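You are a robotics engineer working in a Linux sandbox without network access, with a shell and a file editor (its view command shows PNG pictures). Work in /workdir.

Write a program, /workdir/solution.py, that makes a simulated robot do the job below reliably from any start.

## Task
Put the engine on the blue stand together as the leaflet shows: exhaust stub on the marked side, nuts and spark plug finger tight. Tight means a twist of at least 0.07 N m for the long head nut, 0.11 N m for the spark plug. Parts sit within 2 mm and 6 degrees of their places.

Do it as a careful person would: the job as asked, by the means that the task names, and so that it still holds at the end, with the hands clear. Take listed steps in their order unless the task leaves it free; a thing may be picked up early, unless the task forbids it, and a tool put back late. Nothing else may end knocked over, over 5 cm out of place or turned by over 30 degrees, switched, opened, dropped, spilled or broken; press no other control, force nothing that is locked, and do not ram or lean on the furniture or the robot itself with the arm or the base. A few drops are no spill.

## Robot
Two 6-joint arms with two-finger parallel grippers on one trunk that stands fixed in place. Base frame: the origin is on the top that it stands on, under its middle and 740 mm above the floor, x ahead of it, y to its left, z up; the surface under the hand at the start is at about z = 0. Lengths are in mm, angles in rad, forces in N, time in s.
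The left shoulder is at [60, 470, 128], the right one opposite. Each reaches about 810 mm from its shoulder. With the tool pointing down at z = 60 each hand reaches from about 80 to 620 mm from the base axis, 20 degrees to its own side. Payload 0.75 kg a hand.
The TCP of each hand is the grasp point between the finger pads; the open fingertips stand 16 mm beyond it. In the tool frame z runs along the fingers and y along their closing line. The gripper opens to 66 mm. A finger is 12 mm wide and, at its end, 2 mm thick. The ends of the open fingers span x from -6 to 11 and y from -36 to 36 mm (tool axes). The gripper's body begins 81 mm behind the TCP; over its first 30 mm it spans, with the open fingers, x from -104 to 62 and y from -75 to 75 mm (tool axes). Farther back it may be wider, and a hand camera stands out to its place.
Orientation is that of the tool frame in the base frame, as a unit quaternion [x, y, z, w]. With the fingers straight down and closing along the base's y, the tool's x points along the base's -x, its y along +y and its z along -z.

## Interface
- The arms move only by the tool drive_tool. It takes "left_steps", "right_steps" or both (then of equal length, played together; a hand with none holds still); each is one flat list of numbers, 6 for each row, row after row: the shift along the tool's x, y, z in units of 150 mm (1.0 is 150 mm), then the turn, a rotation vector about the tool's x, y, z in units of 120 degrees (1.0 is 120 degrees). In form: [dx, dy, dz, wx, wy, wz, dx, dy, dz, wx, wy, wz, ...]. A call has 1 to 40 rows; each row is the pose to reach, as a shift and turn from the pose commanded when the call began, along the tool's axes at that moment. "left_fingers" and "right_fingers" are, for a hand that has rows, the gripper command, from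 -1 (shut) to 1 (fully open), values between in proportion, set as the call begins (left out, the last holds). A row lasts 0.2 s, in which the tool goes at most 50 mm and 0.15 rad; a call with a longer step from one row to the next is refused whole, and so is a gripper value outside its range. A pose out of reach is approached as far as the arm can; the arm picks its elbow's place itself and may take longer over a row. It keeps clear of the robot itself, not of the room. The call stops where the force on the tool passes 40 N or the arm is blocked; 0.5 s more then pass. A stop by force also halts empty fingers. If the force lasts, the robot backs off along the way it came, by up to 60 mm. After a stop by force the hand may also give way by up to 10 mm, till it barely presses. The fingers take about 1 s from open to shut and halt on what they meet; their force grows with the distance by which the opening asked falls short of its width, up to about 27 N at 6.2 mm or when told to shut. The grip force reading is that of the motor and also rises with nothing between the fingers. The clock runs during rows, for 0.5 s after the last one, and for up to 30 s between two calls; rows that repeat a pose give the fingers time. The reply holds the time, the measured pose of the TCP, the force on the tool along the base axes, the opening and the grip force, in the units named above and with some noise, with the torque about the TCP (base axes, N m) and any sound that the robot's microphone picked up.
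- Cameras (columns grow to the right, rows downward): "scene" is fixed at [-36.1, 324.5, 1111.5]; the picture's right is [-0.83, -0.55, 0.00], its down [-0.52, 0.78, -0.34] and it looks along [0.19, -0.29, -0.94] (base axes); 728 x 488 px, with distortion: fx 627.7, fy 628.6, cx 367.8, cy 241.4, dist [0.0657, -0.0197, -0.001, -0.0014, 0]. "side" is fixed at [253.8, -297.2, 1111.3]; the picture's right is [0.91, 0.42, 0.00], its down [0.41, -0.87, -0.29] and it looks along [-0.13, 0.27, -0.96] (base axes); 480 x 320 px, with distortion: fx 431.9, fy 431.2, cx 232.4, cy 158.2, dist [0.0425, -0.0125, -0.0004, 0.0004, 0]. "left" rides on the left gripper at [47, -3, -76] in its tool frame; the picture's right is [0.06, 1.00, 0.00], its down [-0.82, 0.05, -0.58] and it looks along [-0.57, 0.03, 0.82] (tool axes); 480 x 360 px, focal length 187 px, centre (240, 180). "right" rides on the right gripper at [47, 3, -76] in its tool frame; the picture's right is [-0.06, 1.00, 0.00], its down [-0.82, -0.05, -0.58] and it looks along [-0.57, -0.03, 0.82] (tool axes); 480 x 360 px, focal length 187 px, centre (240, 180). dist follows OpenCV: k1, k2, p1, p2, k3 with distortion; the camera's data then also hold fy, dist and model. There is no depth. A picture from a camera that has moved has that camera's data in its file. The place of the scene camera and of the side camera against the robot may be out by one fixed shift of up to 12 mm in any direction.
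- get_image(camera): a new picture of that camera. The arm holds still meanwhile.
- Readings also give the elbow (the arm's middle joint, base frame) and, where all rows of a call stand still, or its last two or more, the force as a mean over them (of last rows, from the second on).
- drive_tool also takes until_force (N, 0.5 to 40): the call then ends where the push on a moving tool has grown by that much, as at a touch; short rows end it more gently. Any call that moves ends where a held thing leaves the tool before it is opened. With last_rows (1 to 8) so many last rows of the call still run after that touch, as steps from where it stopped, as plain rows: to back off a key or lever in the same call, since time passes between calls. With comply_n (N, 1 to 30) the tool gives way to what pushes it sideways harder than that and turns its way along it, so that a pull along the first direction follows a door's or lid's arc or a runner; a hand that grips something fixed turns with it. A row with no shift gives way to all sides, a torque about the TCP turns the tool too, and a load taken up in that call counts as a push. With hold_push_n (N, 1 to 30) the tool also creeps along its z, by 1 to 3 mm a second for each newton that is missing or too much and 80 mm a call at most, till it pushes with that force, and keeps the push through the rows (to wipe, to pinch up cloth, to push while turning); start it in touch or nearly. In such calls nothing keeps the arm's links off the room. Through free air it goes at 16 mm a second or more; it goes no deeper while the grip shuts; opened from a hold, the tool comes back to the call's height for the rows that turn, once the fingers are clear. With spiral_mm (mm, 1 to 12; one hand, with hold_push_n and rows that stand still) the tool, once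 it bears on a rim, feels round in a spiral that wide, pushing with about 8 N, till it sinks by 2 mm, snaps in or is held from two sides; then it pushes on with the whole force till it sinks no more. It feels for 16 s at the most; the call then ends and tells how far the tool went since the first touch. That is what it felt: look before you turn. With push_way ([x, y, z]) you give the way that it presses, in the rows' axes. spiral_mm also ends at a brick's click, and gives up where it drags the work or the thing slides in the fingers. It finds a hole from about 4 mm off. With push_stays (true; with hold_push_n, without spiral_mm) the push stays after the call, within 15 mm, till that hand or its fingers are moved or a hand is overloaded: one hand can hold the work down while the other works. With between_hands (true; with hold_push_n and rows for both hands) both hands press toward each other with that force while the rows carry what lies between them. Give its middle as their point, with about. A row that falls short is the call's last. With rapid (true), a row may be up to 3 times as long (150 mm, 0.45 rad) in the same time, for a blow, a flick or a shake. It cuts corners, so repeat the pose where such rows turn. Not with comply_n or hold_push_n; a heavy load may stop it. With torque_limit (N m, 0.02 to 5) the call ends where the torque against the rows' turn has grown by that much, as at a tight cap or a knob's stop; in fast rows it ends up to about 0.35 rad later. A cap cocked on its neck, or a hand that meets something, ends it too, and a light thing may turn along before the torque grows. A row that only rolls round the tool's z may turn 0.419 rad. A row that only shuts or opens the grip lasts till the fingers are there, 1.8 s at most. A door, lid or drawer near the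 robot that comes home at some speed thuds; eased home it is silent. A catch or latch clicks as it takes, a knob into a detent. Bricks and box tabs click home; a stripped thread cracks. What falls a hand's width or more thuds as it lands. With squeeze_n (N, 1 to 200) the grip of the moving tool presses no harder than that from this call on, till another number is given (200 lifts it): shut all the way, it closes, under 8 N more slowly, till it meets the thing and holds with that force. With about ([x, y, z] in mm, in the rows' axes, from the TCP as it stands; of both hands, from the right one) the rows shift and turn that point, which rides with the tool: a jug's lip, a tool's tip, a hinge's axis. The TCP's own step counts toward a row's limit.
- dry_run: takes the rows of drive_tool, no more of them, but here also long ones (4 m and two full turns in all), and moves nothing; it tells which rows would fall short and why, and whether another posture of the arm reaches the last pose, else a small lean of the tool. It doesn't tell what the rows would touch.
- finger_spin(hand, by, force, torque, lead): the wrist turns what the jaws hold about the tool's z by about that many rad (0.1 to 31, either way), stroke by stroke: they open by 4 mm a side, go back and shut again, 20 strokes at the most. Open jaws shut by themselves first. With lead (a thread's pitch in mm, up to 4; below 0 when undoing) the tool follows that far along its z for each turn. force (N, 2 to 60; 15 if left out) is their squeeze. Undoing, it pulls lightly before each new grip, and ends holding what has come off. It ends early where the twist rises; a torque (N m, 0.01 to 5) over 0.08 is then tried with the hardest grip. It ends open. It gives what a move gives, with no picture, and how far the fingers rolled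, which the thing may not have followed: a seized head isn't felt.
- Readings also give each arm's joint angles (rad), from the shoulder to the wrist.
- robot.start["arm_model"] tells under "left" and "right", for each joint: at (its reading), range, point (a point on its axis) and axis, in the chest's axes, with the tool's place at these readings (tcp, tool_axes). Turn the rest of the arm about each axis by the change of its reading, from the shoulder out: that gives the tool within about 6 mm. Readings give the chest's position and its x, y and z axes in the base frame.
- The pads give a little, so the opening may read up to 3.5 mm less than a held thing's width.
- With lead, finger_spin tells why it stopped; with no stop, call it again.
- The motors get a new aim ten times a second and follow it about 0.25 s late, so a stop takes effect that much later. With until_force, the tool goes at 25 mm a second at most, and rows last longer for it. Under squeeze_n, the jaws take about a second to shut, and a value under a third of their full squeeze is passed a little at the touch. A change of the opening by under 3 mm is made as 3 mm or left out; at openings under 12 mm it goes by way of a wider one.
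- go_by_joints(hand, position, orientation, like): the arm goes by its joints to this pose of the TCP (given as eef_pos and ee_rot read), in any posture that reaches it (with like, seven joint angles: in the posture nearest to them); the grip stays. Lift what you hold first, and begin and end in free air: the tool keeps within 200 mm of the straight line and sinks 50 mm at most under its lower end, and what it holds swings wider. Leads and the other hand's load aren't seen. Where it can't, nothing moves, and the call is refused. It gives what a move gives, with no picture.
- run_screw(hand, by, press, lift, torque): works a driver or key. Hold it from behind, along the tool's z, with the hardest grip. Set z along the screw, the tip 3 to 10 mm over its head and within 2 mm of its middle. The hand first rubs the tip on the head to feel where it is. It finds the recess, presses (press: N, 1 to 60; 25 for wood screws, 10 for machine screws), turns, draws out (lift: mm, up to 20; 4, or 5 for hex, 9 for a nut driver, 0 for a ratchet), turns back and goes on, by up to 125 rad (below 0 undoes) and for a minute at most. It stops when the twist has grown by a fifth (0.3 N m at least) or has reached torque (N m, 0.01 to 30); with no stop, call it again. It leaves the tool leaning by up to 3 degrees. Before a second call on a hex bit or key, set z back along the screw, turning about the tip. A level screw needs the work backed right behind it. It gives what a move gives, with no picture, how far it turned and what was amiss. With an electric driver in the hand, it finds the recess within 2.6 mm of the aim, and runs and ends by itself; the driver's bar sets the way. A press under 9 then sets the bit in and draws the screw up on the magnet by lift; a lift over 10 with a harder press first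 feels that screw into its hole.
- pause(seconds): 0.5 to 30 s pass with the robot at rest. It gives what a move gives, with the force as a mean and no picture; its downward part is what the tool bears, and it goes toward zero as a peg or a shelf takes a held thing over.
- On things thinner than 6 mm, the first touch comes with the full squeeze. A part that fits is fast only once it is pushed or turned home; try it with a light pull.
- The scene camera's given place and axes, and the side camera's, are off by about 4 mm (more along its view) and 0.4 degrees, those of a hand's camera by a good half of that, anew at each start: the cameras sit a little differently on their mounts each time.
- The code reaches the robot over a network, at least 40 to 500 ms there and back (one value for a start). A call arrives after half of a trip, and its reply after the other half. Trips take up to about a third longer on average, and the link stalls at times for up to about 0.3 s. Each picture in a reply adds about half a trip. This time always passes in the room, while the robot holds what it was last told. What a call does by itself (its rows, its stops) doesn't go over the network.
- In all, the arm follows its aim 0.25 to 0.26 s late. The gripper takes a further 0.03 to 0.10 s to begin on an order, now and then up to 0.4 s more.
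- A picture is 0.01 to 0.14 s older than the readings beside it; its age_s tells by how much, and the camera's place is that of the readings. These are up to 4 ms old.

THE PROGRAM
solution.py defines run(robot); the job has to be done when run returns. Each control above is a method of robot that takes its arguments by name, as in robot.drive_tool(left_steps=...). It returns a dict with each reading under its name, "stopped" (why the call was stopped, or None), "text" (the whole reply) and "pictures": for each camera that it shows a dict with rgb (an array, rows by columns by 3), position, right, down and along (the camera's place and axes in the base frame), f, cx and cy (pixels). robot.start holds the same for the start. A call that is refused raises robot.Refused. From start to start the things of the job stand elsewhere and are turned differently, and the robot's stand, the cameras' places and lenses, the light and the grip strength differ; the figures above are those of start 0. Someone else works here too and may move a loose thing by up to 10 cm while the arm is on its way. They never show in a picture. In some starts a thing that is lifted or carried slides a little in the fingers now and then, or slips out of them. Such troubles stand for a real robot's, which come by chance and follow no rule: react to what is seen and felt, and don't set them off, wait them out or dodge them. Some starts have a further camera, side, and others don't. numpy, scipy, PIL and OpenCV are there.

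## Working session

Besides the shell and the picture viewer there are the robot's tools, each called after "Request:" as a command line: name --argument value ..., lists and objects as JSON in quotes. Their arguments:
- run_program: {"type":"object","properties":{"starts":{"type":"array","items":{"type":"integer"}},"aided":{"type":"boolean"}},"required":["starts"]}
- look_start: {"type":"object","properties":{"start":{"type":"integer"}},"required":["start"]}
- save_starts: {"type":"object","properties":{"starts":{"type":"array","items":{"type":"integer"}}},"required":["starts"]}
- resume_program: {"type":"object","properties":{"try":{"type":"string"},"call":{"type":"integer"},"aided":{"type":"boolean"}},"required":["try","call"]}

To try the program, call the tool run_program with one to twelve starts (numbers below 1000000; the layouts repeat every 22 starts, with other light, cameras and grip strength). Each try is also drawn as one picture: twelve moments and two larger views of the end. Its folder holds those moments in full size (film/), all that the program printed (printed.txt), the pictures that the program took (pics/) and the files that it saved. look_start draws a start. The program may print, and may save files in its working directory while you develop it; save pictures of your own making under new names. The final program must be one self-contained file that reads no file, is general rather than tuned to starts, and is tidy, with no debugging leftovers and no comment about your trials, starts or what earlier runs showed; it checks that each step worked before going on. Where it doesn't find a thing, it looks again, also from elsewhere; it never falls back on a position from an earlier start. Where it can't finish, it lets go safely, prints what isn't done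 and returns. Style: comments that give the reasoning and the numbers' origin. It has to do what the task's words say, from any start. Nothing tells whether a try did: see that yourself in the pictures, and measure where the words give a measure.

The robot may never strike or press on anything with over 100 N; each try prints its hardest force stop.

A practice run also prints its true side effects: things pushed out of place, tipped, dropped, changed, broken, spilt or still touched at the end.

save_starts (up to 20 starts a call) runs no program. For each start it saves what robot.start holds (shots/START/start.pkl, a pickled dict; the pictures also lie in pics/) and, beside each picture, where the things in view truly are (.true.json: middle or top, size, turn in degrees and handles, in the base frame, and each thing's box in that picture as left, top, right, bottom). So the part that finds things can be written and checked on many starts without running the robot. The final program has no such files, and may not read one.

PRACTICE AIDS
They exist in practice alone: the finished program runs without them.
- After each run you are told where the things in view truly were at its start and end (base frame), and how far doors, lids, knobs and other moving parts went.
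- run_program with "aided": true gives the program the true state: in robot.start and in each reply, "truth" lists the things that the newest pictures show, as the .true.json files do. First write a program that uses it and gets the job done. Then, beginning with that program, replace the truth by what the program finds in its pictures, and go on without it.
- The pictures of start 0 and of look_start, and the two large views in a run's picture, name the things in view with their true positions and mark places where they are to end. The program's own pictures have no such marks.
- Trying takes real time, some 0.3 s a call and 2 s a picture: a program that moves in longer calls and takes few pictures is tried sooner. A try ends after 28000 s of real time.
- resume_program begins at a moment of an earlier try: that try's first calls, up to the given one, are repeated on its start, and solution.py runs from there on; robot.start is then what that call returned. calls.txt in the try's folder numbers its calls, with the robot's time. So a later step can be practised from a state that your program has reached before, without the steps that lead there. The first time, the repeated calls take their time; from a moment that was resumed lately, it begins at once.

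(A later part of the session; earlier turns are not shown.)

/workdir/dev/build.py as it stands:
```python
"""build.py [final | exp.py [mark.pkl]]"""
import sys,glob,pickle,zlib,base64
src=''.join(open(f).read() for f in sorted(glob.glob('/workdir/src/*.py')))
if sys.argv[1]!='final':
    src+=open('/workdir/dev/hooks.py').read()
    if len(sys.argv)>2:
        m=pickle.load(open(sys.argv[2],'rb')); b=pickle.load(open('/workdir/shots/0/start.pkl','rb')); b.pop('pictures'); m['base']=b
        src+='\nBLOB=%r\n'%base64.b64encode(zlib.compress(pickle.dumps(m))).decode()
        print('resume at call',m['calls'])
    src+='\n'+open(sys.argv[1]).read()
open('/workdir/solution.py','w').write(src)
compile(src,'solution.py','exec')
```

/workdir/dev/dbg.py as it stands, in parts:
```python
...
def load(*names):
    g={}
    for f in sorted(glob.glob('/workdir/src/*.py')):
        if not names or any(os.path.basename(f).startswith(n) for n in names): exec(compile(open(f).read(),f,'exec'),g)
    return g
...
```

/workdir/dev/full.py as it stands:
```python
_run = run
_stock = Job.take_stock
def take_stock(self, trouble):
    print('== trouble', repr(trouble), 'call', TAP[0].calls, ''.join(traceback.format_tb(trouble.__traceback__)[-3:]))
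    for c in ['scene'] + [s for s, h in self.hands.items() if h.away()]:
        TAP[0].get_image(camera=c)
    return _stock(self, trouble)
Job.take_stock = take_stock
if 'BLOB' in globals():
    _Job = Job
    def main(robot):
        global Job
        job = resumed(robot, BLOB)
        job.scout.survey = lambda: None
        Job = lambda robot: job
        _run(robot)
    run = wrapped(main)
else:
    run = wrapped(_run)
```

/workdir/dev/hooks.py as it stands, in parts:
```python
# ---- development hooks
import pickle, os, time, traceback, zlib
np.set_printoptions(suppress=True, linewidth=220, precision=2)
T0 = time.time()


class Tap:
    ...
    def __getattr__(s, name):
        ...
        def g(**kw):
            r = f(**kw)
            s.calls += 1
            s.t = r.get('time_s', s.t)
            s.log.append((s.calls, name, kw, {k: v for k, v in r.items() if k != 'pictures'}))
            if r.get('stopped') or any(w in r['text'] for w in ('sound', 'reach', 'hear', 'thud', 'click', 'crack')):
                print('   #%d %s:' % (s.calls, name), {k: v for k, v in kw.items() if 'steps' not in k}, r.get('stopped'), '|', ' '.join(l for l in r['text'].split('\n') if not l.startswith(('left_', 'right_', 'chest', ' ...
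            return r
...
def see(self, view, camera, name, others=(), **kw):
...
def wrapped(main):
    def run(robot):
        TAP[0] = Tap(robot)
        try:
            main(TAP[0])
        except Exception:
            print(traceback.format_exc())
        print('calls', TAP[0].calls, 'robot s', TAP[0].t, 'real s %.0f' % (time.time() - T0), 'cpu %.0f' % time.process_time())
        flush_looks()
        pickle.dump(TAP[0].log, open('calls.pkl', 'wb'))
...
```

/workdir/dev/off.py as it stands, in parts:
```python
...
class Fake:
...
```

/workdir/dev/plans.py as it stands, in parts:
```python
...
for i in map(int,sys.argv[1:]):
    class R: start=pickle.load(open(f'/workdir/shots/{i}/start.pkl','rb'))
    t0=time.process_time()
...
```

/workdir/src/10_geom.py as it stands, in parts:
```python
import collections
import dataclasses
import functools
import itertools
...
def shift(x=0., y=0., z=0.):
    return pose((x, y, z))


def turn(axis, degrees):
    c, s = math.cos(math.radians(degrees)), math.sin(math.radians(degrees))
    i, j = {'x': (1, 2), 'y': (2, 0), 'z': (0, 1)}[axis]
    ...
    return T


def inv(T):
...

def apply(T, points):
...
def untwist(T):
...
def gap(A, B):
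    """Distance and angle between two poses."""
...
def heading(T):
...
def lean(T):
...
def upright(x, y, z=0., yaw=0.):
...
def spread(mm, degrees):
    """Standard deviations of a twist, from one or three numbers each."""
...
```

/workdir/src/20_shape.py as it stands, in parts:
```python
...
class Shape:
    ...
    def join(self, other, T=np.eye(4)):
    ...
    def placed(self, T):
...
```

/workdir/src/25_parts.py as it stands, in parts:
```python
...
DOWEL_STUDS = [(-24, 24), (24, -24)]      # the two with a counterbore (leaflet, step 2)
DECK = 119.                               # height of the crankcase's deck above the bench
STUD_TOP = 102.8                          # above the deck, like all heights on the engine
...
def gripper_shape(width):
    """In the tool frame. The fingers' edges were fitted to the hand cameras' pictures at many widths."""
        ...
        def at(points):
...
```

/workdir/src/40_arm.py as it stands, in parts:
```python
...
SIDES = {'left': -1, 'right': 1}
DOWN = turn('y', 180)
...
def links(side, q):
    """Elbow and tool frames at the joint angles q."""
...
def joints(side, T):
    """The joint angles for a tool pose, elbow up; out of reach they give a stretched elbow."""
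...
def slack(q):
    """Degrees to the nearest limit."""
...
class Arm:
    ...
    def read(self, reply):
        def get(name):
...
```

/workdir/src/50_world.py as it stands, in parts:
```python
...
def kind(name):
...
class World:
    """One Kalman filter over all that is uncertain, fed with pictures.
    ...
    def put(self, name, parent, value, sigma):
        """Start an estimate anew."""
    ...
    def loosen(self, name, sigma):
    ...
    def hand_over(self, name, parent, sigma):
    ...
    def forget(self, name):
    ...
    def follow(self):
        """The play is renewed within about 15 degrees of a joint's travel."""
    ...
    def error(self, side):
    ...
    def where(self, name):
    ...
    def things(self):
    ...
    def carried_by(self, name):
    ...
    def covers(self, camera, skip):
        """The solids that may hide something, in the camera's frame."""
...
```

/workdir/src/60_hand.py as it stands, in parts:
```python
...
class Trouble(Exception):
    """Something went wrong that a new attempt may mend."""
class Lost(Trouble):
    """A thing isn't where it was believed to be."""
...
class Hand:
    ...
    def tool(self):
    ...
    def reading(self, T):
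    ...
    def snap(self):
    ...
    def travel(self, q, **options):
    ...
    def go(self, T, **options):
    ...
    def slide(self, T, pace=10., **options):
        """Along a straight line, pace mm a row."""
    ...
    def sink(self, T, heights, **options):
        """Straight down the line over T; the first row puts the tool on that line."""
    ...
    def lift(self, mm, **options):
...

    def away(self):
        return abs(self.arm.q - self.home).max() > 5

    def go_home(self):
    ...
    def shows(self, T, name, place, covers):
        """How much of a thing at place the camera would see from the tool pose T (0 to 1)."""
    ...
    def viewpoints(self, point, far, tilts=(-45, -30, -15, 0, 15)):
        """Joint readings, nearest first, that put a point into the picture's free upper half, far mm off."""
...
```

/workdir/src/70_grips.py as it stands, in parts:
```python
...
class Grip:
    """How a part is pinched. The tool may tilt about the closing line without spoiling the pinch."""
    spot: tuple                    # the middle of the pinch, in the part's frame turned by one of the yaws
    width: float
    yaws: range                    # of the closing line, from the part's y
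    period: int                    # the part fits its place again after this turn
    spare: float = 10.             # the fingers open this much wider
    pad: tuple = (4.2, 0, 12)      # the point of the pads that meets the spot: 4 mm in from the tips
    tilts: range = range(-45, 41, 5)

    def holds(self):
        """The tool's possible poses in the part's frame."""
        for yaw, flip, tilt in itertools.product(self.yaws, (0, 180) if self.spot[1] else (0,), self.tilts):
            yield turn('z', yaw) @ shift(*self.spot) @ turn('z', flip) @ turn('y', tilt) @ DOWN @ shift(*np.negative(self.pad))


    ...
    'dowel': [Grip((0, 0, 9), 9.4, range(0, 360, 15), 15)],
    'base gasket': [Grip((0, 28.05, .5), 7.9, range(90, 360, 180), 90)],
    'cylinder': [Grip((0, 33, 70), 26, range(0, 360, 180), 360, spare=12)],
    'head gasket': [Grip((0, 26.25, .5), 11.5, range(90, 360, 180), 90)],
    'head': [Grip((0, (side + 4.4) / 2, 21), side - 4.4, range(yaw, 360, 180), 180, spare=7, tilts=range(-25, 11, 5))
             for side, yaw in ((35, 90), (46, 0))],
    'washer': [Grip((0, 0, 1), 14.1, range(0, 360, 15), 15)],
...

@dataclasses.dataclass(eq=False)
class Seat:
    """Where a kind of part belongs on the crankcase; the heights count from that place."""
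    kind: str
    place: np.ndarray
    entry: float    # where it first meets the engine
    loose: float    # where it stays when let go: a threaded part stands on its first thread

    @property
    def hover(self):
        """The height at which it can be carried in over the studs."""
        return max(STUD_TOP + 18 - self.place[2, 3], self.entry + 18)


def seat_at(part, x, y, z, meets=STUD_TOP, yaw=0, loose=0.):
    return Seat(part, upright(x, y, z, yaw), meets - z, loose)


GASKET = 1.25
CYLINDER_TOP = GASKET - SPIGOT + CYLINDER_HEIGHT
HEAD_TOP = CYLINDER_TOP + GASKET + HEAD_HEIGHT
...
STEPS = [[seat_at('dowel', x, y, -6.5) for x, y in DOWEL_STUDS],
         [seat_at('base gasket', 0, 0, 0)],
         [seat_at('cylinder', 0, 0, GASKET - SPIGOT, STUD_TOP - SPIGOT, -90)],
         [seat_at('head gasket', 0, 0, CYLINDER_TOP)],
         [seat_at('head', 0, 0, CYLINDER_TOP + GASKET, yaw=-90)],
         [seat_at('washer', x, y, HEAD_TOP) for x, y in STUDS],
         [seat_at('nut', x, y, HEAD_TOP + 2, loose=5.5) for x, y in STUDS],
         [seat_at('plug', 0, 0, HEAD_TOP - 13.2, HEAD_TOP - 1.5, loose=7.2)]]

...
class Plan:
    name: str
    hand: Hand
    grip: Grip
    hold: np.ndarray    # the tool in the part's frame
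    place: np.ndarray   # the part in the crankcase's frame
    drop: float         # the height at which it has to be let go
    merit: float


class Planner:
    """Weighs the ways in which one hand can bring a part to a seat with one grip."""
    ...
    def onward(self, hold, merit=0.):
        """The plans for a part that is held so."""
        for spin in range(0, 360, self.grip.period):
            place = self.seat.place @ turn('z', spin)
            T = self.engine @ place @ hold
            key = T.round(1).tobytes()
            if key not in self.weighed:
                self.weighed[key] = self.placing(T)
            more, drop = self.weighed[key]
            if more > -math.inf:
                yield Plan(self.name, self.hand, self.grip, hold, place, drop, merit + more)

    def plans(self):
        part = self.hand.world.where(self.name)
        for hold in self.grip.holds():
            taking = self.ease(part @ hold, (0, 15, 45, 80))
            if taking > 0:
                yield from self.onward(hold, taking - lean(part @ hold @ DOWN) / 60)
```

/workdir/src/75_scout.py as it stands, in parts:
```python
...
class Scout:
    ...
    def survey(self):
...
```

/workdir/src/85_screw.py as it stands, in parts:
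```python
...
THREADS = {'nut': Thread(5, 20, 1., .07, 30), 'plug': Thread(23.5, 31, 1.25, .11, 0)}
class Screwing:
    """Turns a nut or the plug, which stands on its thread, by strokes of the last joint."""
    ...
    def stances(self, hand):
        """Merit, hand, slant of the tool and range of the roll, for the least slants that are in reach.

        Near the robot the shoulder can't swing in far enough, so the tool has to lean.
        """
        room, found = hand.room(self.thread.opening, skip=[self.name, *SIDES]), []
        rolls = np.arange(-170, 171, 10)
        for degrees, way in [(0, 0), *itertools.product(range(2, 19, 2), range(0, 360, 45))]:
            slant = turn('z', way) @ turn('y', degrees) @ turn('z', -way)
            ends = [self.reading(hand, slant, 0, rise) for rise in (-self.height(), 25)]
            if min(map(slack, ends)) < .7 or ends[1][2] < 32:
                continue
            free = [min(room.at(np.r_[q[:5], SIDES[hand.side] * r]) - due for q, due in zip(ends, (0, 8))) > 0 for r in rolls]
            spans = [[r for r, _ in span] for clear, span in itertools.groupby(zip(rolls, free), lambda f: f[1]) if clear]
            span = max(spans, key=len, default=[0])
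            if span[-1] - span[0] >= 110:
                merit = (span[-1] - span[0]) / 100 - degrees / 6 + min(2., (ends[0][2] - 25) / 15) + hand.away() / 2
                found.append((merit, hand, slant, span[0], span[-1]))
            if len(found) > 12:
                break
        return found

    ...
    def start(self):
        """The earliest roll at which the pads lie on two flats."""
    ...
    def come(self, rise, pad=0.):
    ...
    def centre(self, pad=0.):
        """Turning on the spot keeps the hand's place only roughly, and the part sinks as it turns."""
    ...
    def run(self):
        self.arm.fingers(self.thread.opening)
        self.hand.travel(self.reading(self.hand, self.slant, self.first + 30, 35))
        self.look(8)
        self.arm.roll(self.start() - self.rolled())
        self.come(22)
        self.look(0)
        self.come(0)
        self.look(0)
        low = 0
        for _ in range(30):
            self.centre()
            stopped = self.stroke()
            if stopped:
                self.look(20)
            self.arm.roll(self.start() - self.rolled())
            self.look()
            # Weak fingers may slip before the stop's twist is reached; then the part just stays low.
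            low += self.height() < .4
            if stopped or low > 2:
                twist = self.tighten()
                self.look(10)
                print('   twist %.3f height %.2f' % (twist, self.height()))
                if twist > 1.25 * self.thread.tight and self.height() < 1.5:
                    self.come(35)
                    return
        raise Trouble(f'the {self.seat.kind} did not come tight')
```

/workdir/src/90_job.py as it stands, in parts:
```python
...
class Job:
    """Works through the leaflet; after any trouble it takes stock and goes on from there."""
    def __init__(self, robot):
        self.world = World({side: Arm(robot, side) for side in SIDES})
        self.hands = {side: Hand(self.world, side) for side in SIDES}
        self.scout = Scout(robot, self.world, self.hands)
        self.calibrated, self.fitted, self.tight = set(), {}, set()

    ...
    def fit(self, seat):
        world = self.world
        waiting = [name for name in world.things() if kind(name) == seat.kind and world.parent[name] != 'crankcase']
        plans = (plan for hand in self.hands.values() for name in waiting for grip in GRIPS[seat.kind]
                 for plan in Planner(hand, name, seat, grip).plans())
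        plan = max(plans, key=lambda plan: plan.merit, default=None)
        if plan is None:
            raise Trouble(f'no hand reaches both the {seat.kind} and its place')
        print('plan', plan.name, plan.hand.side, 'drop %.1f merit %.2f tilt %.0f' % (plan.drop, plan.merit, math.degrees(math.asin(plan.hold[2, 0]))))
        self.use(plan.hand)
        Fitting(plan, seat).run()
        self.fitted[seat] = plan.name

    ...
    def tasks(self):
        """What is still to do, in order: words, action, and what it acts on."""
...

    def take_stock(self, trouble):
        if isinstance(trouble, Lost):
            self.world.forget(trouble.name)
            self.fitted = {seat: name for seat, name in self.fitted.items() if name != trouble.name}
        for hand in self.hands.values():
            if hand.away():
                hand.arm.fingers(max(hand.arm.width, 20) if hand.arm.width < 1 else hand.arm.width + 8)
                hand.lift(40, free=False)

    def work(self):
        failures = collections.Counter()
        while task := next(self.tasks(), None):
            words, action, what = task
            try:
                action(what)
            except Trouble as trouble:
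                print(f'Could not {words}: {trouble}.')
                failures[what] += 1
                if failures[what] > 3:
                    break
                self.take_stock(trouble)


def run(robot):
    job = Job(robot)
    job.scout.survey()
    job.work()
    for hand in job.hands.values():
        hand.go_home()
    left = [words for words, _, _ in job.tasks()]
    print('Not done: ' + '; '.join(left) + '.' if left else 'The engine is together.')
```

```bash
cd /workdir/dev; cat > st19.py <<'EOF'
from dbg import *
import time,io,contextlib,resource
globals().update(load())
i=int(sys.argv[1])
class R: start=pickle.load(open(f'/workdir/shots/{i}/start.pkl','rb'))
with contextlib.redirect_stdout(io.StringIO()):
    job=Job(R); job.scout.survey()
print('rss',resource.getrusage(resource.RUSAGE_SELF).ru_maxrss/1024)
W=job.world; print(W.where('crankcase')[:3,3],heading(W.where('crankcase')))
for step in STEPS[:-1]:
    for seat in step:
        n=[n for n in W.things() if kind(n)==seat.kind and W.parent[n]!='crankcase'][0]
        W.put(n,'crankcase',shift(0,0,seat.loose)@seat.place,spread(1,1)); job.fitted[seat]=n
seat=STEPS[-2][2]
s=Screwing.__new__(Screwing); s.world,s.name,s.seat,s.thread=W,job.fitted[seat],seat,THREADS['nut']
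print(W.where(s.name)[:3,3])
for hand in job.hands.values():
    room=hand.room(20,skip=[s.name,*SIDES]); rolls=np.arange(-170,171,10)
    for deg,way in itertools.product(range(8,29,4),range(0,360,30)):
        slant=turn('z',way)@turn('y',deg)@turn('z',-way)
        ends=[s.reading(hand,slant,0,r) for r in(-5.5,25)]
        if min(map(slack,ends))>0:
            print(hand.side,deg,way,ends[0].round()[:5],''.join('%d'%np.clip(room.at(np.r_[ends[0][:5],SIDES[hand.side]*r])+1,0,9) for r in rolls),''.join('%d'%np.clip(room.at(np.r_[ends[1][:5],SIDES[hand.side]*r])+1,0,9) for r in rolls))
EOF
python3 st19.py 19
```

```text
rss 219.66796875
[141.14673922 -27.10950865 118.50738602] 0.19790852279442062
[116.96835485  -3.05032092 217.44959752]
left 20 0 [ 75.  29.  50.  20. 106.] 33333344555443333333333444555444333 99999999999999999999999999999999999
left 20 30 [74. 19. 66. 19. 90.] 33334555443333333333334444444333333 99999999999999999999999999999999999
left 24 0 [ 73.  29.  50.  24. 106.] 22123334555433311222111333454433211 99999999999999999999999999999999999
left 24 30 [73. 18. 68. 23. 88.] 33333455443333333332332444433323332 99999999999999999999999999999999999
left 28 0 [ 71.  30.  50.  28. 107.] 10001334455433200010000223343322100 99999999999999999999999999999999999
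left 28 30 [71. 17. 71. 27. 87.] 22331245433333323122221234332222222 99999999999999999999999999999999999
left 28 60 [74.  8. 84. 21. 69.] 33445443322222332222334332222223233 99999999999999999999999999999999999
right 20 0 [ 74.  27.  53.  20. 105.] 33344455544433333333334455544333333 99999999999999999999999999999999999
right 20 330 [74. 18. 68. 19. 89.] 33333344445443333333333334455543333 99999999999999999999999999999999999
right 24 0 [ 73.  28.  53.  24. 106.] 01233445433311122211333455443322122 99999999999999999999999999999999999
right 24 300 [76.  8. 82. 17. 73.] 33333333333444433333333333333455433 99999999999999999999999999999999999
right 24 330 [73. 17. 70. 23. 88.] 33322333444433223333333334455433333 99999999999999999999999999999999999
right 28 0 [ 71.  29.  53.  28. 106.] 00122334332200000000333455433300000 99999999999999999999999999999999999
right 28 300 [74.  7. 86. 21. 69.] 33231222211343322332221222311454333 99999999999999999999999999999999999
right 28 330 [71. 16. 72. 28. 86.] 22222223342112222132333334454213222 99999999999999999999999999999999999
```

```bash
cd /workdir; python3 - <<'EOF'
import re
def sub(path, old, new, count=1):
    s=open(path).read()
    assert s.count(old)>=1, (path, old)
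    open(path,'w').write(s.replace(old,new) if count==0 else s.replace(old,new,count))
g='src/70_grips.py'
sub(g,"""    tilts: range = range(-45, 41, 5)
""","""    tilts: range = range(-45, 41, 5)
    fuss: float = 1 / 60           # the merit that each degree of tilt costs
    press: float = 11.             # how far the soft arm may be sent past a touch: about 1 N for each mm
""")
sub(g,"range(90, 360, 180), 90)],\n    'cylinder'","range(90, 360, 180), 90, press=6)],\n    'cylinder'")
sub(g,"11.5, range(90, 360, 180), 90)]","11.5, range(90, 360, 180), 90, press=6)]")
sub(g,"""180, spare=7, tilts=range(-25, 11, 5))
             for side""","""180, spare=7,
                  tilts=range(-25, 11, 5), fuss=1 / 10, press=8) for side""")
s=open(g).read()
a=s.index('@dataclasses.dataclass(eq=False)'); b=s.index('GASKET = 1.25')
s=s[:a]+'''@dataclasses.dataclass(eq=False)
class Seat:
    """Where a kind of part belongs on some base; the heights count from that place."""
    kind: str
    base: str
    place: np.ndarray
    hover: float    # where it can be carried in
    entry: float    # where it first meets the base
    loose: float    # where it stays when let go: a threaded part stands on its first thread


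def seat_at(part, x, y, z, meets=STUD_TOP, yaw=0, loose=0.):
    return Seat(part, 'crankcase', upright(x, y, z, yaw), max(STUD_TOP, meets) + 18 - z, meets - z, loose)


'''+s[b:]
open(g,'w').write(s)
sub(g,"HEAD_TOP - 13.2, HEAD_TOP - 1.5, loose=7.2","HEAD_TOP - 12, HEAD_TOP - 1.5, loose=6.2")
sub(g,"""    place: np.ndarray   # the part in the crankcase's frame
""","""    seat: Seat
    place: np.ndarray   # the part in the frame of the seat's base
""")
sub(g,"self.grip, hold, place, drop","self.grip, hold, self.seat, place, drop")
sub(g,"taking - lean(part @ hold @ DOWN) / 60","taking - lean(part @ hold @ DOWN) * self.grip.fuss")
sub('src/85_screw.py',"range(2, 19, 2)","range(2, 25, 2)")
sub('src/85_screw.py',"""        low = 0
        for _ in range(30):""","""        low = jammed = 0
        for _ in range(30):""")
sub('src/85_screw.py',"""                if twist > 1.25 * self.thread.tight and self.height() < 1.5:
                    self.come(35)
                    return
""","""                jammed += twist > 1.25 * self.thread.tight
                if jammed and self.height() < 2 and twist > 1.25 * self.thread.tight:
                    self.come(35)
                    return
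                if jammed > 1 or low > 7:
                    break
""")
sub('src/90_job.py',"Fitting(plan, seat).run()","Fitting(plan).run()")
EOF
cat > src/80_fit.py <<'EOF'


# ------------------------------------------------------------------ putting a part on

def landmarks(world):
    return ['crankcase'] + [name for name in ('cylinder', 'head') if world.parent.get(name) == 'crankcase']


class Fitting:
    """Brings one part from where it waits to its seat."""

    def __init__(self, plan):
        self.plan, self.name, self.grip, self.part = plan, plan.name, plan.grip, plan.seat.kind
        self.hand, self.arm, self.world = plan.hand, plan.hand.arm, plan.hand.world
        # The pins of the board stand about 5 mm into the parts.
        self.origin = Seat(self.part, self.world.parent[self.name], self.world.value[self.name], 30, 5, 0)
        self.loose = self.name if self.origin.base == 'bench' else self.origin.base
        self.pinch = self.grip.width

    def grasp(self):
        return self.world.where(self.name) @ self.plan.hold

    def spy(self, mm):
        """Find the waiting part, and first what it lies on, which may have been nudged by mm."""
        world, hand, load = self.world, self.hand, self.world.carried_by(self.loose)
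        world.loosen(self.loose, spread((mm, mm, 0), (0, 0, mm)))
        hand.snap()
        if hand.see(self.loose, load) < .4:
            world.loosen(self.loose, spread((6, 6, 0), (0, 0, 5)))
            if hand.see(self.loose, load, least=.45) < .45:
                raise Lost(self.loose)
        if self.name != self.loose:
            # A small part is too few pixels to be called missing here; the fingers will tell.
            hand.see(self.name)

    def take(self):
        world, hand, grip = self.world, self.hand, self.grip
        self.arm.fingers(grip.width + grip.spare)
        # At 80 mm the fingers pass over whatever may have been pushed here since the last look.
        hand.go(shift(0, 0, 80) @ self.grasp())
        self.spy(1.5)
        hand.slide(shift(0, 0, 20) @ self.grasp())
        self.spy(.3)
        for _ in range(5):
            # The last 7 mm go along the fingers; by then all joints move the way that they end.
            goal = self.grasp()
            path = [shift(0, 0, h) @ goal @ shift(0, 0, -7) for h in (8, 5, 2)] + [goal @ shift(0, 0, -d) for d in (7, 5, 3, 1.5, 0)]
            hand.follow(path, **({'until_force': 8, 'free': False} if self.name == 'head' else {}))
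            self.spy(1.5)
            miss = apply(inv(self.grasp()) @ hand.tool(), grip.pad) - grip.pad
            print('take miss', miss)
            if (abs(miss) < (2.2, 2.5, 1.8)).all():
                break
            hand.slide(hand.tool() @ shift(0, 0, -7), free=False)
            hand.lift(12)
            self.spy(1)
        else:
            raise Trouble(f'the fingers did not get round the {self.part}')
        self.arm.fingers(0)
        self.pinch = self.arm.width
        if not self.held():
            raise Lost(self.name)
        # The pads give, so the opening reads up to 3.5 mm less than the part's width.
        if not -3.5 < self.pinch - grip.width < 3:
            raise Trouble(f'the fingers shut to {self.pinch} mm, which is not the {self.part}')
        world.follow()
        world.hand_over(self.name, hand.side, spread(1.2, 2))
        hand.look(self.name)

    def held(self):
        return self.arm.width > self.grip.width / 3

    def frame(self):
        return self.world.where(self.plan.seat.base) @ self.plan.place

    def offset(self):
        """The part's pose in the frame of its place."""
        return inv(self.frame()) @ self.world.where(self.name)

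    def height(self):
        return self.offset()[2, 3]

    def goal(self, height=0.):
        """The tool's pose that holds the part so far over its seat."""
        return self.frame() @ shift(0, 0, height) @ inv(self.world.value[self.name])

    def look(self):
        """See the seat's base, then the part; gives the part's share."""
        base = self.plan.seat.base
        self.hand.look(*(landmarks(self.world) if base == 'crankcase' else ()))
        if base not in ('crankcase', 'bench'):
            self.hand.see(base, [name for name in self.world.carried_by(base) if name != self.name])
        return self.hand.see(self.name)

    def watch(self, mm=.3, degrees=1.5):
        """Follow the held part, which may have moved so much in the fingers, or slid much farther."""
        if not self.held():
            raise Lost(self.name)
        self.world.loosen(self.name, spread(mm, degrees))
        if self.look() < .45:
            self.world.loosen(self.name, spread((3, 3, 4), 8))
            if self.hand.see(self.name, least=.35) < .35:
                raise Trouble(f'the {self.part} does not show between the fingers')

    def replan(self):
        """After a slide in the fingers, the planned pose of the tool may be out of reach or collide."""
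        hold = inv(self.world.value[self.name])
        if max(np.divide(gap(hold @ shift(*self.grip.pad), self.plan.hold @ shift(*self.grip.pad)), (3.5, 6))) < 1:
            return False
        plans = Planner(self.hand, self.name, self.plan.seat, self.grip).onward(hold)
        plan = max(plans, key=lambda plan: plan.merit, default=None)
        print('replan', untwist(inv(self.plan.hold) @ hold) / spread(1, 1), plan and plan.drop)
        if plan is None:
            raise Trouble(f'the {self.part} has slid too far in the fingers')
        self.plan = plan
        return True

    def carry(self):
        self.hand.lift(40)
        self.watch(.4, 2)
        if self.origin.base == 'bench' and abs(self.arm.width - self.pinch) > 1.5:
            raise Trouble(f'the {self.part} is slipping')
        self.replan()
        for _ in range(3):
            self.hand.go(self.goal(self.plan.seat.hover))
            self.watch(1, 3)
            if not self.replan():
                break

    def wiggle(self, height, radius):
        """Go round twice while pressing on, which frees the joints and lets the chamfers guide the part."""
        ring = [shift(radius * math.cos(a), radius * math.sin(a)) for a in np.arange(16) * math.pi / 4]
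        self.hand.follow([way @ self.goal(height) for way in ring + [np.eye(4)]], free=False)
        self.watch(.5, 3)
        print('wiggle', self.offset()[:3, 3], lean(self.offset()), self.arm.force)

    def set_on(self):
        """Bring the part down through the seat's entry."""
        hand, entry, press = self.hand, self.plan.seat.entry, self.grip.press
        # The studs' chamfers are 2 mm long.
        inside = entry - np.clip(entry - self.plan.drop - 1.5, 2.3, 3.2)
        for _ in range(5):
            hand.slide(self.goal(entry + 12), free=False)
            hand.sink(self.goal(entry), (10, 7, 4.5))
            self.watch()
            print('over', self.offset()[:3, 3] - (0, 0, entry), lean(self.offset()))
            hand.sink(self.goal(entry), (3.5, 2.5, 1.6, .9, .2, -.5, -1.2, -2, -3, -4.5, -6), free=False)
            self.watch(.5, 3)
            print('after', self.offset()[:3, 3] - (0, 0, entry), lean(self.offset()), self.arm.force)
            for depth, radius in ((3 + press / 2, 1.2), (press, 2.2)):
                if self.height() > inside:
                    self.wiggle(entry - depth, radius)
            if self.height() <= inside:
                return
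        raise Trouble(f'the {self.part} did not go on')

    def lower(self):
        """Down the studs, 30 mm between looks; what sticks on the way is wiggled."""
        drop, stalls = self.plan.drop, 0
        while (height := self.height()) > drop + 1.5 and stalls < 3:
            aim = max(drop, height - 30)
            self.hand.sink(self.goal(), np.linspace(height, aim, 2 + int((height - aim) / 5))[1:], free=False, until_force=14)
            self.watch()
            print('lower', aim, self.offset()[:3, 3], lean(self.offset()), self.arm.force)
            if self.height() > height - 1.5:
                # A light part that sits on its stud finds the rest of the way best by itself.
                if self.origin.base != 'bench' or self.height() < drop + 3:
                    return
                stalls += 1
                self.wiggle(self.height() - self.grip.press, .8 * stalls)

    def let_go(self):
        """Open and rise clear; gives how well the part showed in its place meanwhile."""
        world, hand, seat = self.world, self.hand, self.plan.seat
        rise = hand.tool()[2, 3] + seat.hover - self.height()
        self.arm.fingers(self.grip.width + self.grip.spare)
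        world.put(self.name, seat.base, shift(0, 0, seat.loose) @ self.plan.place, spread((.5, .5, 1.5), (1, 1, 4 if seat.loose else 1)))
        share = self.look()
        print('let go', self.offset()[:3, 3], lean(self.offset()))
        hand.slide(hand.tool() @ shift(0, 0, -7), free=False)
        hand.lift(max(10, rise - hand.tool()[2, 3]))
        return max(share, self.look())

    def check(self, share):
        """See that the part lies in its place, if need be from where it shows best."""
        world, hand = self.world, self.hand
        if share < .5:
            for q in hand.best_views(self.name)[:2]:
                hand.travel(q)
                if (share := self.look()) > .45:
                    break
        if share < .35:
            world.loosen(self.name, spread((1, 1, 6), (6, 6, 2)))
            share = hand.see(self.name)
        print('clear', self.offset()[:3, 3], lean(self.offset()), share)
        if share < .35 or math.dist(self.offset()[:3, 3], (0, 0, self.plan.seat.loose)) > 2.5:
            raise Lost(self.name)

    def put_back(self):
        """Set the part down where it was taken from."""
        if math.hypot(*self.offset()[:2, 3]) < 10:
            self.hand.lift(max(1, self.plan.seat.hover - self.height()), free=False)
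        self.plan = dataclasses.replace(self.plan, seat=self.origin, place=self.origin.place, drop=0)
        self.hand.go(self.goal(self.origin.hover))
        try:
            self.set_on()
        finally:
            self.let_go()
            self.world.loosen(self.name, spread((2, 2, 0), (0, 0, 3)))

    def run(self):
        self.take()
        try:
            self.carry()
            self.set_on()
            self.lower()
        except Trouble:
            if not self.held():
                raise Lost(self.name) from None
            self.put_back()
            raise
        self.check(self.let_go())
EOF
cat >> src/60_hand.py <<'EOF'

    def best_views(self, name):
        """Joint readings from which the most of a thing shows, each well apart from the better ones."""
        world, place, picked = self.world, self.world.where(name), []
        mount, solids = world.value[self.camera], world.covers('bench', [name, self.side])
        fingers = gripper_shape(self.arm.width).placed(inv(mount))

        def shown(q):
            T = links(self.side, q + world.error(self.side))[1]
            return self.shows(T, name, place, fingers + [planes @ T @ mount for planes in solids]) - abs(q - self.arm.q).max() / 2000

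        for q in sorted(self.viewpoints(place[:3, 3], 190), key=shown, reverse=True):
            if all(abs(q - other).max() > 30 for other in picked):
                picked.append(q)
        return picked
EOF
python3 - <<'EOF'
s=open('/workdir/src/90_job.py').read()
a=s.index('    def take_stock'); 
s=s[:a]+'''    def take_stock(self, trouble):
        if isinstance(trouble, Lost):
            self.world.forget(trouble.name)
            self.fitted = {seat: name for seat, name in self.fitted.items() if name != trouble.name}
        for hand in self.hands.values():
            if hand.away():
                hand.arm.fingers(max(20, hand.arm.width + 8))
                for name in self.world.carried_by(hand.side):
                    self.world.forget(name)
                hand.back_off()

    def work(self):
        failures = collections.Counter()
        while task := next(self.tasks(), None):
            words, action, what = task
            try:
                action(what)
            except (Trouble, self.robot.Refused) as trouble:
                print(f'Could not {words}: {trouble}.')
                self.take_stock(trouble)
                failures[what] += 1
                if failures[what] > 3:
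                    break


def run(robot):
    job = Job(robot)
    job.scout.survey()
    job.work()
    for hand in job.hands.values():
        with contextlib.suppress(Trouble, robot.Refused):
            hand.go_home()
    left = [words for words, _, _ in job.tasks()]
    print('Not done: ' + '; '.join(left) + '.' if left else 'The engine is together.')
'''
s=s.replace("""        self.world = World(""","""        self.robot = robot
        self.world = World(""")
open('/workdir/src/90_job.py','w').write(s)
s=open('/workdir/src/10_geom.py').read(); open('/workdir/src/10_geom.py','w').write(s.replace("import collections\n","import collections\nimport contextlib\n"))
s=open('/workdir/src/60_hand.py').read()
s=s.replace('''    def away(self):''','''    def back_off(self):
        """Rise until the hand is 25 mm clear of everything, or as far as the arm reaches."""
        room = self.room()
        for mm in range(0, 130, 10):
            q = self.reading(shift(0, 0, mm) @ self.tool())
            if room.at(q) > 25 or slack(self.reading(shift(0, 0, mm + 10) @ self.tool())) < 0:
                break
        if mm:
            self.lift(mm, free=False)

    def away(self):''')
open('/workdir/src/60_hand.py','w').write(s)
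s=open('/workdir/dev/hooks.py').read()
s=s.replace("""            r = f(**kw)
""","""            if time.time() - T0 > CAP:
                raise KeyboardInterrupt
            r = f(**kw)
""").replace("T0 = time.time()","T0 = time.time()\nCAP = 4200").replace("except Exception:\n            print(traceback","except BaseException:\n            print(traceback").replace("'cpu %.0f' % time.process_time())\n        flush","'cpu %.0f' % time.process_time(), 'rss', resource.getrusage(0).ru_maxrss // 1024)\n        flush").replace("import pickle, os,","import pickle, resource, os,")
open('/workdir/dev/hooks.py','w').write(s)
EOF
grep -n "def covers" -A8 src/50_world.py; sed -n '/^GRIPS/,/^}/p' src/70_grips.py
```

```text
99:    def covers(self, camera, skip):
100-        """The solids that may hide something, in the camera's frame."""
101-        back = inv(self.where(camera))
102-        solids = robot_shape().placed(back)
103-        for name in set(self.things() + list(SIDES)) - set(skip):
104-            solids += self.shape(name).placed(back @ self.where(name))
105-        return solids
106-
107-    def nudge(self, name, step):
GRIPS = {
    'dowel': [Grip((0, 0, 9), 9.4, range(0, 360, 15), 15)],
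    'base gasket': [Grip((0, 28.05, .5), 7.9, range(90, 360, 180), 90, press=6)],
    'cylinder': [Grip((0, 33, 70), 26, range(0, 360, 180), 360, spare=12)],
    'head gasket': [Grip((0, 26.25, .5), 11.5, range(90, 360, 180), 90, press=6)],
    'head': [Grip((0, (side + 4.4) / 2, 21), side - 4.4, range(yaw, 360, 180), 180, spare=7,
                  tilts=range(-25, 11, 5), fuss=1 / 10, press=8) for side, yaw in ((35, 90), (46, 0))],
    'washer': [Grip((0, 0, 1), 14.1, range(0, 360, 15), 15)],
    'nut': [Grip((0, 0, 12), 11, range(30, 360, 60), 15)],
    # On the plug, the jaws shut narrowest along the line of its visible corners.
    'plug': [Grip((0, 0, 27), 20.8, range(0, 360, 60), 15, tilts=range(-55, 46, 5))],
}
```

```bash
cd /workdir; python3 dev/build.py dev/full.py; cat > dev/off2.py <<'EOF'
# blind run through the whole flow: every look succeeds (or fails at random), parts are where believed
from off import *
import off,random
g=off.g; random.seed(int(sys.argv[2]) if len(sys.argv)>2 else 0); P=float(sys.argv[3]) if len(sys.argv)>3 else 0
real=g['World'].see
def see(self,view,camera,name,others=(),**kw):
    if g['TAP'][0].calls==0: return real(self,view,camera,name,others,**kw)
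    return .1 if random.random()<P else .8
g['World'].see=see
F=g['Fitting']; take=F.take; CUR=[0]
def t(self): CUR[0]=self.grip.width-1; return take(self)
F.take=t
dt=Fake.drive_tool
def drive_tool(s,**kw):
    for h in SIDES:
        if kw.get(h+'_fingers')==-1: kw[h+'_fingers']=CUR[0]/33-1
    r=dt(s,**kw) if not any(h+'_steps' in kw and not np.reshape(kw[h+'_steps'],(-1,6))[:,:5].any() and np.any(kw[h+'_steps']) for h in SIDES) else roll(s,**kw)
    return r
def roll(s,**kw):
    for h in SIDES:
        if h+'_steps' in kw:
            a=kw[h+'_steps'][-1]*120; s.cmd[h]=s.cmd[h]@turn('z',a); T=links(h,joints(h,s.cmd[h])+np.array([0,.7,.5,0,0,0]))[1]
            s.r[h+'_eef_pos']=T[:3,3]; s.r[h+'_ee_rot']=Rotation.from_matrix(T[:3,:3]).as_quat()
    return dict(s.r,text='')
Fake.drive_tool=drive_tool
g['Screwing'].tighten=lambda self:(self.centre(pad=3.5),.2)[1]
os.makedirs('/tmp/off',exist_ok=True); os.chdir('/tmp/off'); g['run'](Fake(int(sys.argv[1])))
EOF
cd dev; (timeout 550 python3 off2.py 19 > /tmp/o1.txt 2>&1 &) ; timeout 550 python3 off2.py 3 1 .25 > /tmp/o2.txt 2>&1; sleep 20; for f in /tmp/o1.txt /tmp/o2.txt; do grep -E "^plan|^stance|Could|Traceback|Error|^calls|Not done|together" $f | cut -c1-150; tail -3 $f | cut -c1-200; done
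```

```text
plan dowel 0 right drop 51.3 merit 1.28 tilt -45
plan dowel 1 right drop 7.3 merit 2.76 tilt -45
plan base gasket left drop 60.8 merit 1.49 tilt 30
plan cylinder left drop 1.5 merit 3.09 tilt 40
plan head gasket left drop 8.5 merit 1.88 tilt -45
plan head left drop 0.0 merit 1.07 tilt -20
plan washer 2 right drop 7.3 merit 3.10 tilt 25
plan washer 3 right drop 7.3 merit 3.09 tilt -30
plan washer 4 right drop 7.3 merit 2.71 tilt -35
plan washer 5 right drop 0.0 merit 2.79 tilt -45
plan nut 6 right drop 5.3 merit 3.60 tilt -15
plan nut 7 right drop 5.3 merit 3.41 tilt -25
plan nut 8 right drop 5.3 merit 3.16 tilt -30
plan nut 9 right drop 5.3 merit 3.35 tilt -35
stance right 6 -170 170
stance right 16 -170 170
stance right 20 -170 170
stance right 4 -170 170
plan plug 10 right drop 6.2 merit 2.26 tilt -55
stance right 12 -170 170
The engine is together.
calls 725 robot s 0.0 real s 42 cpu 41 rss 222
   #725 t0 r n42 by [ 206.59 -380.13   51.47] miss [ 1.12  0.1  -1.85] dq [ 0.11  0.34  0.01 -0.22  0.    0.07] F [0.3 0.1 0.1]
The engine is together.
calls 725 robot s 0.0 real s 42 cpu 41 rss 222
Could not look at the engine with the right hand: the rest is not where it was.
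Could not find the rest: the rest is not where it was.
Could not find the rest: the rest is not where it was.
Could not find the rest: the rest is not where it was.
Could not find the rest: the rest is not where it was.
Not done: find the rest; look at the engine with the right hand; put on a dowel; put on a dowel; put on a base gasket; put on a cylinder; put on a hea
calls 35 robot s 0.0 real s 80 cpu 79 rss 228

Not done: find the rest; look at the engine with the right hand; put on a dowel; put on a dowel; put on a base gasket; put on a cylinder; put on a head gasket; put on a head; put on a washer; put on a
calls 35 robot s 0.0 real s 80 cpu 79 rss 228
```

```bash
cd /workdir/dev; sed -i 's/return .1 if random.random()<P else .8/return .1 if random.random()<P and g["TAP"][0].calls>30 and name not in STANDING else .8/' off2.py; for s in 1 2; do (timeout 280 python3 off2.py $((s+2)) $s .35 > /tmp/o$s.txt 2>&1 &) ; done; sleep 75; for f in /tmp/o1.txt /tmp/o2.txt; do grep -E "^plan|^stance|Could|Traceback|Error|^calls|Not done|together" $f | cut -c1-150; tail -3 $f | cut -c1-200; done
```

```text
plan dowel 1 right drop 59.3 merit 2.04 tilt -20
plan dowel 0 right drop 5.3 merit 3.32 tilt -25
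plan base gasket left drop 60.8 merit 1.82 tilt -25
Could not put on a base gasket: the base gasket does not show between the fingers.
plan base gasket left drop 60.8 merit 1.82 tilt -25
plan cylinder left drop 0.0 merit 3.59 tilt -20
plan head gasket left drop 8.5 merit 2.88 tilt -40
Could not put on a head gasket: the head gasket does not show between the fingers.
plan head gasket left drop 8.5 merit 2.88 tilt -40
plan head left drop 0.0 merit 3.69 tilt -0
plan washer 5 right drop 0.0 merit 3.44 tilt -20
Could not put on a washer: the washer does not show between the fingers.
plan washer 5 right drop 0.0 merit 3.44 tilt -20
Could not put on a washer: the washer does not show between the fingers.
plan washer 5 right drop 0.0 merit 3.44 tilt -20
Could not put on a washer: the washer does not show between the fingers.
plan washer 5 right drop 0.0 merit 3.44 tilt -20
plan washer 3 right drop 5.3 merit 3.60 tilt -15
   #407 t0 r n2 by [-0.   -0.   14.35] miss [ 0.21 -0.13  1.42] dq [-0.03 -0.13 -0.06  0.   -0.02  0.04] F [0.5 0.8 0.3]
clear [0. 0. 0.] 1.2074182697257333e-06 0.8
== mark fit washer 8 call 408 t 0.0 real 72 cpu 72 12:48:57
plan dowel 1 right drop 73.3 merit 1.48 tilt -35
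plan dowel 0 right drop 7.3 merit 2.75 tilt -45
Could not put on a dowel: the dowel does not show between the fingers.
plan dowel 0 right drop 7.3 merit 2.75 tilt -45
Could not put on a dowel: the dowel does not show between the fingers.
plan dowel 0 right drop 7.3 merit 2.75 tilt -45
Could not put on a dowel: the dowel does not show between the fingers.
plan dowel 0 right drop 7.3 merit 2.75 tilt -45
Could not put on a dowel: the dowel does not show between the fingers.
Not done: put on a dowel; put on a base gasket; put on a cylinder; put on a head gasket; put on a head; put on a washer; put on a washer; put on a was
calls 171 robot s 0.0 real s 31 cpu 31 rss 223
   #171 t0 r n29 by [ 263.91 -142.07  239.44] miss [ 0.63 -0.15  1.44] dq [-0.03 -0.04 -0.25 -0.11 -0.03  0.05] F [ 0.  -0.4 -0.8]
Not done: put on a dowel; put on a base gasket; put on a cylinder; put on a head gasket; put on a head; put on a washer; put on a washer; put on a washer; put on a washer; put on a nut; put on a nut; 
calls 171 robot s 0.0 real s 31 cpu 31 rss 223
```

```bash
cd /workdir; pkill -f off2.py; python3 - <<'EOF'
p='src/80_fit.py'; s=open(p).read()
s=s.replace("""        if self.look() < .45:
            self.world.loosen(self.name, spread((3, 3, 4), 8))
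            if self.hand.see(self.name, least=.35) < .35:
                raise Trouble(f'the {self.part} does not show between the fingers')
""","""        if (share := self.look()) < .45:
            self.world.loosen(self.name, spread((3, 3, 4), 8))
            share = max(share, self.hand.see(self.name))
        # In one pose it may just be lit badly.
        self.unseen = self.unseen + 1 if share < .4 else 0
        if self.unseen > 3:
            raise Trouble(f'the {self.part} does not show between the fingers')
""").replace("        self.pinch = self.grip.width\n","        self.pinch, self.unseen = self.grip.width, 0\n")
open(p,'w').write(s)
EOF
python3 dev/build.py dev/full.py
```

```text
(no output)
```

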